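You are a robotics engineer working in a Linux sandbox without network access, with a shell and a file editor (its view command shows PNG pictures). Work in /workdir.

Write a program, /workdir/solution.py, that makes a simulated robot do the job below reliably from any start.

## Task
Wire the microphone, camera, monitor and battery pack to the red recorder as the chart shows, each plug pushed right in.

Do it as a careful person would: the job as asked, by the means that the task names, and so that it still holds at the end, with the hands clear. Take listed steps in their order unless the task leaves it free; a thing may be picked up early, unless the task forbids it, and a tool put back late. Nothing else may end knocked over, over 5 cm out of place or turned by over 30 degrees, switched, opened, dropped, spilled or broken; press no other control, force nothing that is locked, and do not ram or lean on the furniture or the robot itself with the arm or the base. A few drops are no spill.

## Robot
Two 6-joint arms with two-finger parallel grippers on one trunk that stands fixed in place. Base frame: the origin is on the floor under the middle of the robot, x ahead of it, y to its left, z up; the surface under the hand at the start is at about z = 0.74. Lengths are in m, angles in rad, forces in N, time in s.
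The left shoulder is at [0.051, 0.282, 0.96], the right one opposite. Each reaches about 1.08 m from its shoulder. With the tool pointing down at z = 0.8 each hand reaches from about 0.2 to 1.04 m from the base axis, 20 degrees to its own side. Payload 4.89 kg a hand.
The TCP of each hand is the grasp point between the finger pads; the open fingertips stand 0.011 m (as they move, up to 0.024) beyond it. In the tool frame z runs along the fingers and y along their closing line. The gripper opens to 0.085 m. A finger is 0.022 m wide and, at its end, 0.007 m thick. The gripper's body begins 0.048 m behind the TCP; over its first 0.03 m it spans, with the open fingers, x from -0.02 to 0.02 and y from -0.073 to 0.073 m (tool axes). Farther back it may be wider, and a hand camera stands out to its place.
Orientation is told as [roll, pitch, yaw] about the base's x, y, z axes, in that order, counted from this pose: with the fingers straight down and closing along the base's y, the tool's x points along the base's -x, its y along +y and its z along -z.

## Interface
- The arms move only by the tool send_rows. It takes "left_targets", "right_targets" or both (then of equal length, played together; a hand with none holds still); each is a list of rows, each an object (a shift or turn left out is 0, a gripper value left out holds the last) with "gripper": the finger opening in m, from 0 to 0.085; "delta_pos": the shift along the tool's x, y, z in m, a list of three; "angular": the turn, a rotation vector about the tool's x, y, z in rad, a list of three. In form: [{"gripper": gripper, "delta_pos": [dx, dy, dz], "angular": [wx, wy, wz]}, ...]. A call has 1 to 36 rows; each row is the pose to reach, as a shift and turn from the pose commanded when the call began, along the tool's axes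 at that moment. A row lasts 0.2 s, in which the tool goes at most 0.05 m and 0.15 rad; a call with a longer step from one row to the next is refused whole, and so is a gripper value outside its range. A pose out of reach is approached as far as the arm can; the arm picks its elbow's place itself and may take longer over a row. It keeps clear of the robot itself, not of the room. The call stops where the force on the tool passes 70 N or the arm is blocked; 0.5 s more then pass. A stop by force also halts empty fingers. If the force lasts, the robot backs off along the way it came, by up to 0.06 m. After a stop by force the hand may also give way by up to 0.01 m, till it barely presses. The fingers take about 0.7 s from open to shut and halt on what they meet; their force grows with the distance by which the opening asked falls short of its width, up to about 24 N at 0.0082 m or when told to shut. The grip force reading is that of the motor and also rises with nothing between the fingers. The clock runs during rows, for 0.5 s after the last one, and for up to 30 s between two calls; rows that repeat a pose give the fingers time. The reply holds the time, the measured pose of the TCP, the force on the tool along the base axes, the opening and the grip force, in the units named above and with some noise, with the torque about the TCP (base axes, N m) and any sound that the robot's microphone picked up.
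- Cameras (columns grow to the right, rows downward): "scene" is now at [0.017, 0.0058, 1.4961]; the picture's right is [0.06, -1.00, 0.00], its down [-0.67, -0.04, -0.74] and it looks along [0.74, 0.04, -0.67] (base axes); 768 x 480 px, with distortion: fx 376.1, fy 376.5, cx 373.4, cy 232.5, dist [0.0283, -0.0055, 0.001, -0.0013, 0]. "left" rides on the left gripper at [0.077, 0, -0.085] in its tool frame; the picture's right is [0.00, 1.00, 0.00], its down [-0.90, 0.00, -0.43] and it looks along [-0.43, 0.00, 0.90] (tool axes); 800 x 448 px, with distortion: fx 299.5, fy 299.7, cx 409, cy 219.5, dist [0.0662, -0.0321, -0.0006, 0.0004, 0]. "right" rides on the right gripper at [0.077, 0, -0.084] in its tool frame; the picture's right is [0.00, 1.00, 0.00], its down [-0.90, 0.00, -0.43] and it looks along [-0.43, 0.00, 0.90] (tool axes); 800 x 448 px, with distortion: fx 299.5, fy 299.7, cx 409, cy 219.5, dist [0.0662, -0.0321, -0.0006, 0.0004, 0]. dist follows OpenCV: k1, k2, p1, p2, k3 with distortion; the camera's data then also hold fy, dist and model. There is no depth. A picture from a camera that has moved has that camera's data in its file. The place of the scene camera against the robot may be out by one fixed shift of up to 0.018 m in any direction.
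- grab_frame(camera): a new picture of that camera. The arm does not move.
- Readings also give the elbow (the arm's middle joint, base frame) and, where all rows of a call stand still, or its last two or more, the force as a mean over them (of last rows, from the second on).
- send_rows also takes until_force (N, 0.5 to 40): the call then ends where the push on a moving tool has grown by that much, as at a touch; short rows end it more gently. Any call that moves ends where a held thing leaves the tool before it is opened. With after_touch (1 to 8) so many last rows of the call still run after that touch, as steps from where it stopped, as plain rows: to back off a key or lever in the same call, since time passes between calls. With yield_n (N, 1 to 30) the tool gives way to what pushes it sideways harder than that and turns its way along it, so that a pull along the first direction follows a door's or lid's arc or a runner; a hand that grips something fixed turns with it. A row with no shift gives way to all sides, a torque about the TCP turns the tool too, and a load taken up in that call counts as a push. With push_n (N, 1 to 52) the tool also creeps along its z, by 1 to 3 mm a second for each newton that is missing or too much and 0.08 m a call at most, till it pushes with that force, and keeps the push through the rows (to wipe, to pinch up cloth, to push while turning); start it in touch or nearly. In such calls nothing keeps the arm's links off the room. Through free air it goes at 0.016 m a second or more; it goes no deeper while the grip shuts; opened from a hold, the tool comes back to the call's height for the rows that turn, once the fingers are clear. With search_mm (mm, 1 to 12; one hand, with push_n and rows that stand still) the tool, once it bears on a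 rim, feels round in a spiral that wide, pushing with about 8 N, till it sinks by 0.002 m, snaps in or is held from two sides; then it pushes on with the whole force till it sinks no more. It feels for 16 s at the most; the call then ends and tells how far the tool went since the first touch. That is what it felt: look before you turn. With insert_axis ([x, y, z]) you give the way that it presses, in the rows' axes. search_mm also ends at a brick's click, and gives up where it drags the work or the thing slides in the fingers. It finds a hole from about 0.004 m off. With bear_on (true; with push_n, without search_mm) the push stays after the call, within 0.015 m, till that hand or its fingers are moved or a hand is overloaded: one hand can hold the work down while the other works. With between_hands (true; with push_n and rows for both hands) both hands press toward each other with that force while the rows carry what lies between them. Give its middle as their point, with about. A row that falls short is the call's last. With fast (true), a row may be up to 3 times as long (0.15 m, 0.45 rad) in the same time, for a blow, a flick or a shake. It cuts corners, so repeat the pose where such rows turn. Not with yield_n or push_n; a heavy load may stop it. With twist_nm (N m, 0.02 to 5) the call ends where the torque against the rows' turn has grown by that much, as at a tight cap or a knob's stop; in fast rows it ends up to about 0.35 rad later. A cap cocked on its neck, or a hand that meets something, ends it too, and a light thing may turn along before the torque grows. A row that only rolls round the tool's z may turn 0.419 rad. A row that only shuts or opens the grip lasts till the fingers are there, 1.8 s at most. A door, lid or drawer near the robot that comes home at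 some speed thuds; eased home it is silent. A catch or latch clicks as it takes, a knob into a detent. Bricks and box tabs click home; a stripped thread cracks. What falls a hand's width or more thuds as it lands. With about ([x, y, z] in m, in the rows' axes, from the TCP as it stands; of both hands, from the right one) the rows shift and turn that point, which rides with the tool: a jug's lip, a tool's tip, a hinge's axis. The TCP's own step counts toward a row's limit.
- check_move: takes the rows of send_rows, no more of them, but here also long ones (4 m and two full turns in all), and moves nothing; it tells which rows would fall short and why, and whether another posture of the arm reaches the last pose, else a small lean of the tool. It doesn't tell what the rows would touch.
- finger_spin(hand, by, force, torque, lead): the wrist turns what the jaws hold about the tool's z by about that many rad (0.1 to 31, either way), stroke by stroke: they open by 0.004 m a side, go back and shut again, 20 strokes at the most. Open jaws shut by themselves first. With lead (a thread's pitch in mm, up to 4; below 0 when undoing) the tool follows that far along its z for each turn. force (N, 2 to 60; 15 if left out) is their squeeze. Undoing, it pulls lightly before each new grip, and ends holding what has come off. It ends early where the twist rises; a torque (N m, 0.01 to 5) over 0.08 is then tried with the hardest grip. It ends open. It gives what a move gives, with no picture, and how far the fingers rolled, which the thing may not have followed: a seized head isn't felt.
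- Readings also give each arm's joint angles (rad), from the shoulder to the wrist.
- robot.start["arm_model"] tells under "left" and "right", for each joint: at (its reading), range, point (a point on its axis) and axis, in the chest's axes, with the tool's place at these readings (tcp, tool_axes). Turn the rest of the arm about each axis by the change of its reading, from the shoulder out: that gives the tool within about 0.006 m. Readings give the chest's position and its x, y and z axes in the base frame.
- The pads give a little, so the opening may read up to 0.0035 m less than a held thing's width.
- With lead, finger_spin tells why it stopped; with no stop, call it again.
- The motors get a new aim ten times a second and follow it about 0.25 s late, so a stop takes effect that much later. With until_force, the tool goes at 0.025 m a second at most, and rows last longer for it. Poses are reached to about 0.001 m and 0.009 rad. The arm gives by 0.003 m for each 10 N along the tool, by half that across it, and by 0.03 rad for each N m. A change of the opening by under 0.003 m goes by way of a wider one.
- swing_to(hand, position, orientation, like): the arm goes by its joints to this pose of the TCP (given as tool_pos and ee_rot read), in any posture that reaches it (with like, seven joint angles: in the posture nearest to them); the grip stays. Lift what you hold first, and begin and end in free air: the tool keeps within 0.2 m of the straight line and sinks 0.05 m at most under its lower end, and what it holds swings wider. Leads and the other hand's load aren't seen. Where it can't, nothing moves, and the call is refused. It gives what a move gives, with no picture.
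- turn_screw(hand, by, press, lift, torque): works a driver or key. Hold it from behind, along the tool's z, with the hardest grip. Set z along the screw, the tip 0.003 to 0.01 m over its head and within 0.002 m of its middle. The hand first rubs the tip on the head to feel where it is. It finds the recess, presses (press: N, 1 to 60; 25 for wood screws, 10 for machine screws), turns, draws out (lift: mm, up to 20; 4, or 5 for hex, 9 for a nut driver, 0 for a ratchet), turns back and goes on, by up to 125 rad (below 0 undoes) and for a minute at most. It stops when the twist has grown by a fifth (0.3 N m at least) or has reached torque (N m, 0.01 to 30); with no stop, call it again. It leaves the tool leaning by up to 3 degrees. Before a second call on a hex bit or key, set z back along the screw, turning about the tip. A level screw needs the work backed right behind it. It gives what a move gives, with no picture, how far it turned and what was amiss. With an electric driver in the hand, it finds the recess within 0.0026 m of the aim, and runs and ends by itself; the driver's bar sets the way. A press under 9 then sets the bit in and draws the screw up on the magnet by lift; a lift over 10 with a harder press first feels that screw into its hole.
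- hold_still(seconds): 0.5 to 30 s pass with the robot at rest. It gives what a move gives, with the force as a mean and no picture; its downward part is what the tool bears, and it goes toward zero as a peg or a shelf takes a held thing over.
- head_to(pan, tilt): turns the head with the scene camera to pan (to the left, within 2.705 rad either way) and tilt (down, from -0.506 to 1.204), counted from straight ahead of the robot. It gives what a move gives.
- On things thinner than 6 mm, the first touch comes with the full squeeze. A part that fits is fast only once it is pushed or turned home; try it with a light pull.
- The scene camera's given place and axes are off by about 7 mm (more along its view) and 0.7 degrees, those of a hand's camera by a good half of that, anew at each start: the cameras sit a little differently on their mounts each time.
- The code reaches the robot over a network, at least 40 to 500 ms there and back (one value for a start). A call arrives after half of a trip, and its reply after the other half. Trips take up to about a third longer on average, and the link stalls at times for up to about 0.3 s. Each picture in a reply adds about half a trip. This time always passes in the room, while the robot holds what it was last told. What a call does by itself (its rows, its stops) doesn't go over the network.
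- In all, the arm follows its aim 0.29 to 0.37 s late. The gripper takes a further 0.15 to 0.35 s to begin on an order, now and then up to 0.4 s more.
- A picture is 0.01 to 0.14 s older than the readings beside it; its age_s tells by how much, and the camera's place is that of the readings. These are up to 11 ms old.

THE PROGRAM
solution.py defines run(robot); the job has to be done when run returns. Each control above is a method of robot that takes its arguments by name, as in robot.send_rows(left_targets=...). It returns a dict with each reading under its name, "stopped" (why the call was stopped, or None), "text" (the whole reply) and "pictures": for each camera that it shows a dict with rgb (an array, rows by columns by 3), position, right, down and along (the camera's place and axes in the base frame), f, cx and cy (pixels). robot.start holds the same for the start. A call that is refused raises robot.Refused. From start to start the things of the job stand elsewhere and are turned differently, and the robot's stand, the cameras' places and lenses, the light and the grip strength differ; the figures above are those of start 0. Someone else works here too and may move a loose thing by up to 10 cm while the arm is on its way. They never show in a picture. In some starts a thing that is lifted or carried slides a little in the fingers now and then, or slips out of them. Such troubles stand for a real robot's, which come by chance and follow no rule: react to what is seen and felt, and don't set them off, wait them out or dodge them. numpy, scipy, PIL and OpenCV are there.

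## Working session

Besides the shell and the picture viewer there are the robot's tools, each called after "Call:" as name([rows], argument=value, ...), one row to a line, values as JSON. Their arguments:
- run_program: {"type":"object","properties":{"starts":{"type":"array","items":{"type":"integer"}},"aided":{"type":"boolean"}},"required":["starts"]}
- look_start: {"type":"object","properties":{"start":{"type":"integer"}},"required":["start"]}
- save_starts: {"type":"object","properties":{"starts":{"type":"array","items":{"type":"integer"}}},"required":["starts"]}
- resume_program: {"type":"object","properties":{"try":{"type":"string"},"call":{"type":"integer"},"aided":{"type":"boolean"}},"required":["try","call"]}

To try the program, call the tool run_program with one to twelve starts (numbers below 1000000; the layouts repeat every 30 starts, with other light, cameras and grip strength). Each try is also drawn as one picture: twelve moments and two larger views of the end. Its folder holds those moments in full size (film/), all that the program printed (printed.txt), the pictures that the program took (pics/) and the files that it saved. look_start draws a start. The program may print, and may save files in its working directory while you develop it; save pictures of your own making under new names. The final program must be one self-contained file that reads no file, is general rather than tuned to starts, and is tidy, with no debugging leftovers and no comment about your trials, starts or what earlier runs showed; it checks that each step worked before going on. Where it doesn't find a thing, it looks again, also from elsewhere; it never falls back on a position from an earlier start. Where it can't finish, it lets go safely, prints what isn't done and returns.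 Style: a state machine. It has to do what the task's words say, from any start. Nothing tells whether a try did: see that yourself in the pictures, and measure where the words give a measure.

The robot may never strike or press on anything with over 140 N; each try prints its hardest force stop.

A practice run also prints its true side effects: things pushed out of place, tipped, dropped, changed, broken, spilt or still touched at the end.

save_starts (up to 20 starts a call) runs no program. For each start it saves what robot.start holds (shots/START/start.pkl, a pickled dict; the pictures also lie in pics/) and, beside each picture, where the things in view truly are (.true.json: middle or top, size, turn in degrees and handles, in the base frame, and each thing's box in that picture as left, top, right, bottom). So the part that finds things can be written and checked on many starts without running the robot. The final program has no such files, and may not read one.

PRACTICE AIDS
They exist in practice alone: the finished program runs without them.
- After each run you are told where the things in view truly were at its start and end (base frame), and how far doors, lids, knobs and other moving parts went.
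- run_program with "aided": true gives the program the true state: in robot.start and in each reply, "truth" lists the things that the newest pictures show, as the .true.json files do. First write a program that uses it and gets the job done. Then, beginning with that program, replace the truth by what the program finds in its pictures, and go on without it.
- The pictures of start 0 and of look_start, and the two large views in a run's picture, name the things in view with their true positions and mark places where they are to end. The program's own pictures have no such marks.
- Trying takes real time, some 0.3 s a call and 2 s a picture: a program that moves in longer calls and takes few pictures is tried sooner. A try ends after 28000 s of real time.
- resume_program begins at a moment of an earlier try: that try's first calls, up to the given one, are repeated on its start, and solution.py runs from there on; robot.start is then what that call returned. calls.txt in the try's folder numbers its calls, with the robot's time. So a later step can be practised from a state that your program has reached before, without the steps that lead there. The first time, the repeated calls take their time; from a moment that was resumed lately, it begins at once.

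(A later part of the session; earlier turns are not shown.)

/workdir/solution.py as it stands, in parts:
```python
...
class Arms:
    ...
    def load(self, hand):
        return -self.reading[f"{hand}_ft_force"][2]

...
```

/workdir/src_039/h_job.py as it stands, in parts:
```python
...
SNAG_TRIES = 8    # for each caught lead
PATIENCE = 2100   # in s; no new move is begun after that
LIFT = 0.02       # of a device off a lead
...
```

View /workdir/ends_039.png

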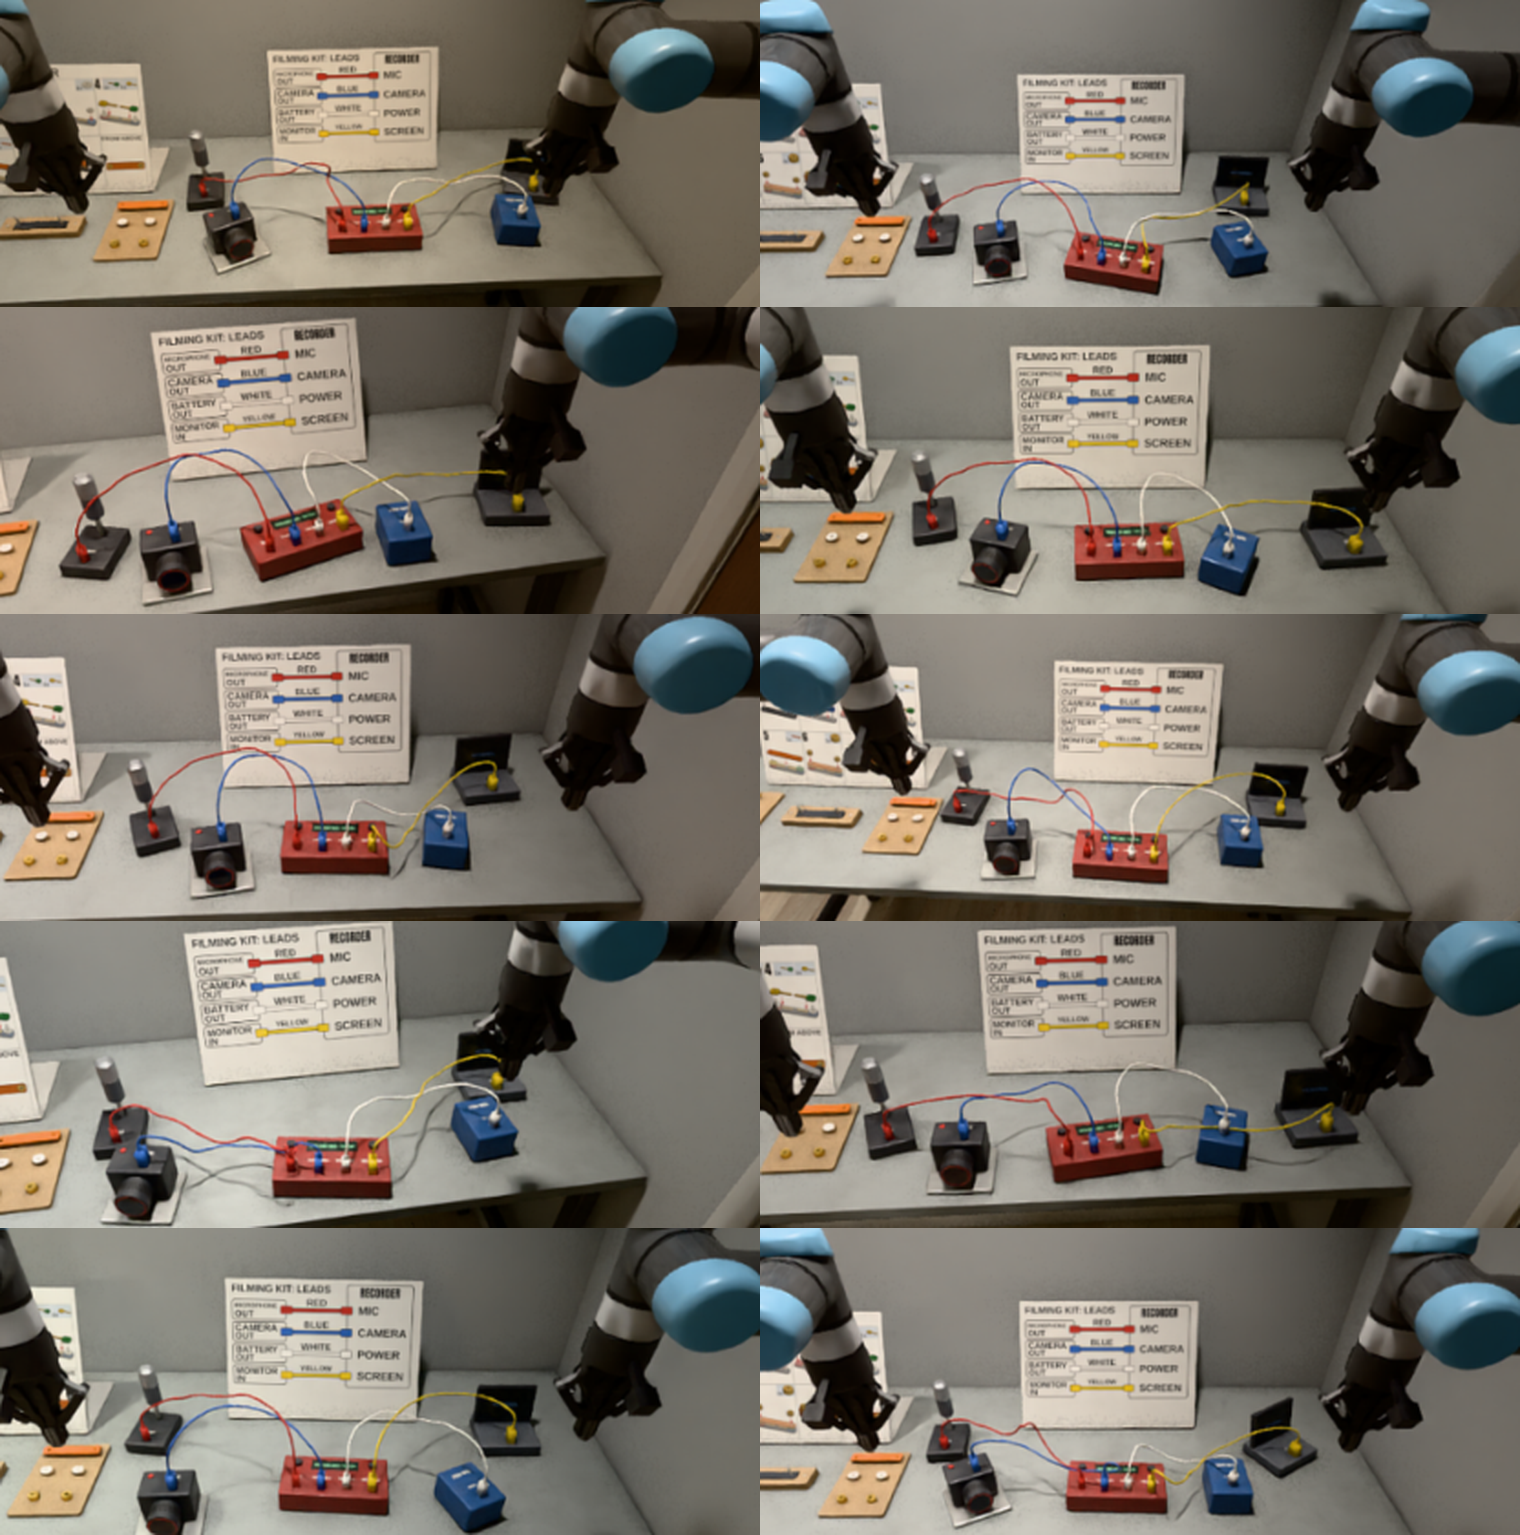

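```bash
cd /workdir && python3 - <<'E'
import json,glob,numpy as np
from PIL import Image, ImageDraw
def crops(s,P,n=6):
    out=[]
    for f in sorted(glob.glob(f'runs/039_start{s}/pics/*.json'))[::-1]:
        if 'true' in f: continue
        c=json.load(open(f))
        c=c.get('camera',c) if isinstance(c.get('camera',None),dict) else c
        try:
            d=np.array(P)-np.array(c['position'])
        except Exception as e:
            print(f,c.keys());break
        z=d@np.array(c['along'])
        if z<.05 or z>.45: continue
        u=c['cx']+c['f']*(d@np.array(c['right']))/z; v=c['cy']+c['f']*(d@np.array(c['down']))/z
        if not(30<u<770 and 30<v<420): continue
        r=int(c['f']*.05/z)
        im=Image.open(f[:-5]+'.png').convert('RGB').crop((int(u-r),int(v-r),int(u+r),int(v+r))).resize((250,250),Image.LANCZOS)
        ImageDraw.Draw(im).text((3,3),f"{s} {f.split('/')[-1][:-5]} {z:.2f}",fill=(255,255,0))
        out.append(im)
        if len(out)>=n:break
    return out
a=crops(433,[0.749,0.017,0.801],18); b=crops(440,[0.705,0.051,0.799],6)
o=Image.new('RGB',(1500,1000))
for i,m in enumerate(a): o.paste(m,((i%6)*250,(i//6)*250))
for i,m in enumerate(b): o.paste(m,(i*250,750))
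o.save('red_433.png')
E
sed -n 2097,2135p solution.py; sed -n 2299,2327p solution.py
```

```text
    def learn_seat(self, move):
        """Tell from the opening how a flat plug sits in the fingers."""
        grasp, width = move.grasp, self.arms.opening(move.hand)
        flat = LEADS[move.colour].width
        if abs(width - grasp.width) > 0.005:
            grasp.held = Pose(grasp.held.p, grasp.held.R @ turn(UP, np.pi / 2))
            grasp.width = flat + THICK - grasp.width
            cost, move.spin = plan_insertion(move.hand, grasp, move.socket, self.scene.room,
                                             self.obstacles(move.hand, move.colour),
                                             self.scene.other_end(move.colour, move.plug))
            if cost > 30:
                raise Trouble(f"the {move.colour} plug sits the wrong way in the fingers")
        elif grasp.width == flat:
            askew = np.clip((width - flat) / 0.0063, 0, abs(grasp.roll)) * np.sign(grasp.roll)
            grasp.held = Pose(grasp.held.p, grasp.held.R @ turn(UP, -askew))

    def tool_for_socket(self, height):
        move = self.move
        return (self.scene.room.seated(move.socket, move.spin) @ move.grasp.held.inverse()).shifted(height * UP)

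    def push_in(self, search):
        move = self.move
        for push in (16, 20):
            if self.arms.feel_down(move.hand, push, search):
                self.scene.plugged[move.socket] = move.spin
                return True
            self.check_hold(move)
        return False

    def sticks(self, height):
        """Lift a plug that did not go home; tells whether it is stuck part of the way in."""
        arms, hand, pops = self.arms, self.move.hand, self.arms.pops
        arms.shift(hand, 0.003 * UP)
        rest = max(height - arms.pose(hand).p[2], 0.002)
        stuck = arms.load(hand) > TUG + 1 or arms.shift(hand, rest * UP, until_force=TUG)
        arms.pops = pops
        return stuck

    def shift_grip(self):
    def insert(self):
        """Feel the plug into its socket and push until it snaps home."""
        arms, move = self.arms, self.move
        above = self.tool_for_socket(LEADS[move.colour].tip + 0.008)
        touches = arms.line(move.hand, above, until_force=TUG + 2 + self.troubles)
        if distance(arms.pose(move.hand).p, above.p) > 0.025:
            expect(touches)
        for search in (4, 6):
            if not touches:
                expect(arms.line_exactly(move.hand, above, pace=0.6))
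            if self.push_in(search):
                return self.let_go
            touches = self.sticks(above.p[2] + 0.005)
            if touches:
                self.shift_grip()
                if self.push_in(2):
                    return self.let_go
        raise Trouble(f"the {move.socket} did not go in")

    def press_again(self):
        """Take hold of a plug that may have come loose in its socket, and push it home."""
        move = self.move
        self.travel_empty(OTHER[move.hand], station(OTHER[move.hand], PARK))
        self.reach_for(move)
        self.close_on(move)
        if self.arms.feel_down(move.hand, 16, 2):
            self.scene.doubted = []
        return self.let_go
```

View /workdir/red_433.png

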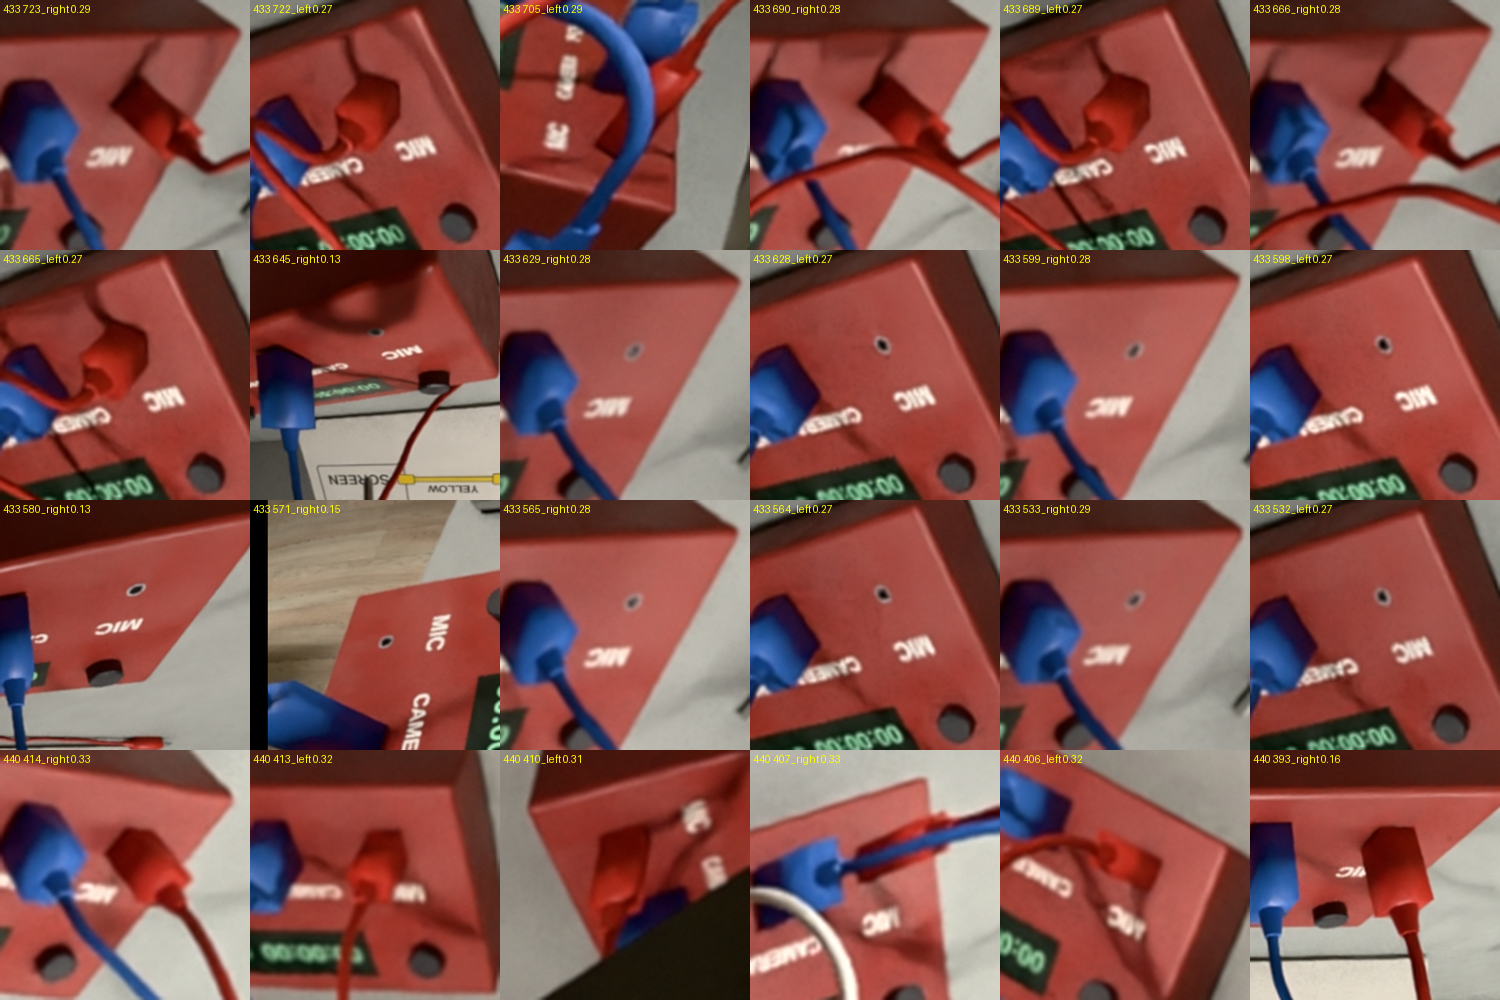

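```bash
cd /workdir && sed -i 's/^PATIENCE = 2100 /PATIENCE = 3600 /' src/h_job.py && cat src/[a-y]*_*.py > solution.py && diff runs/039_start433/solution.py solution.py; python3 -c "import solution; print('imports', callable(solution.run))"
```

```text
1902c1902
< PATIENCE = 2100   # in s; no new move is begun after that
---
> PATIENCE = 3600   # in s; no new move is begun after that
imports True
```

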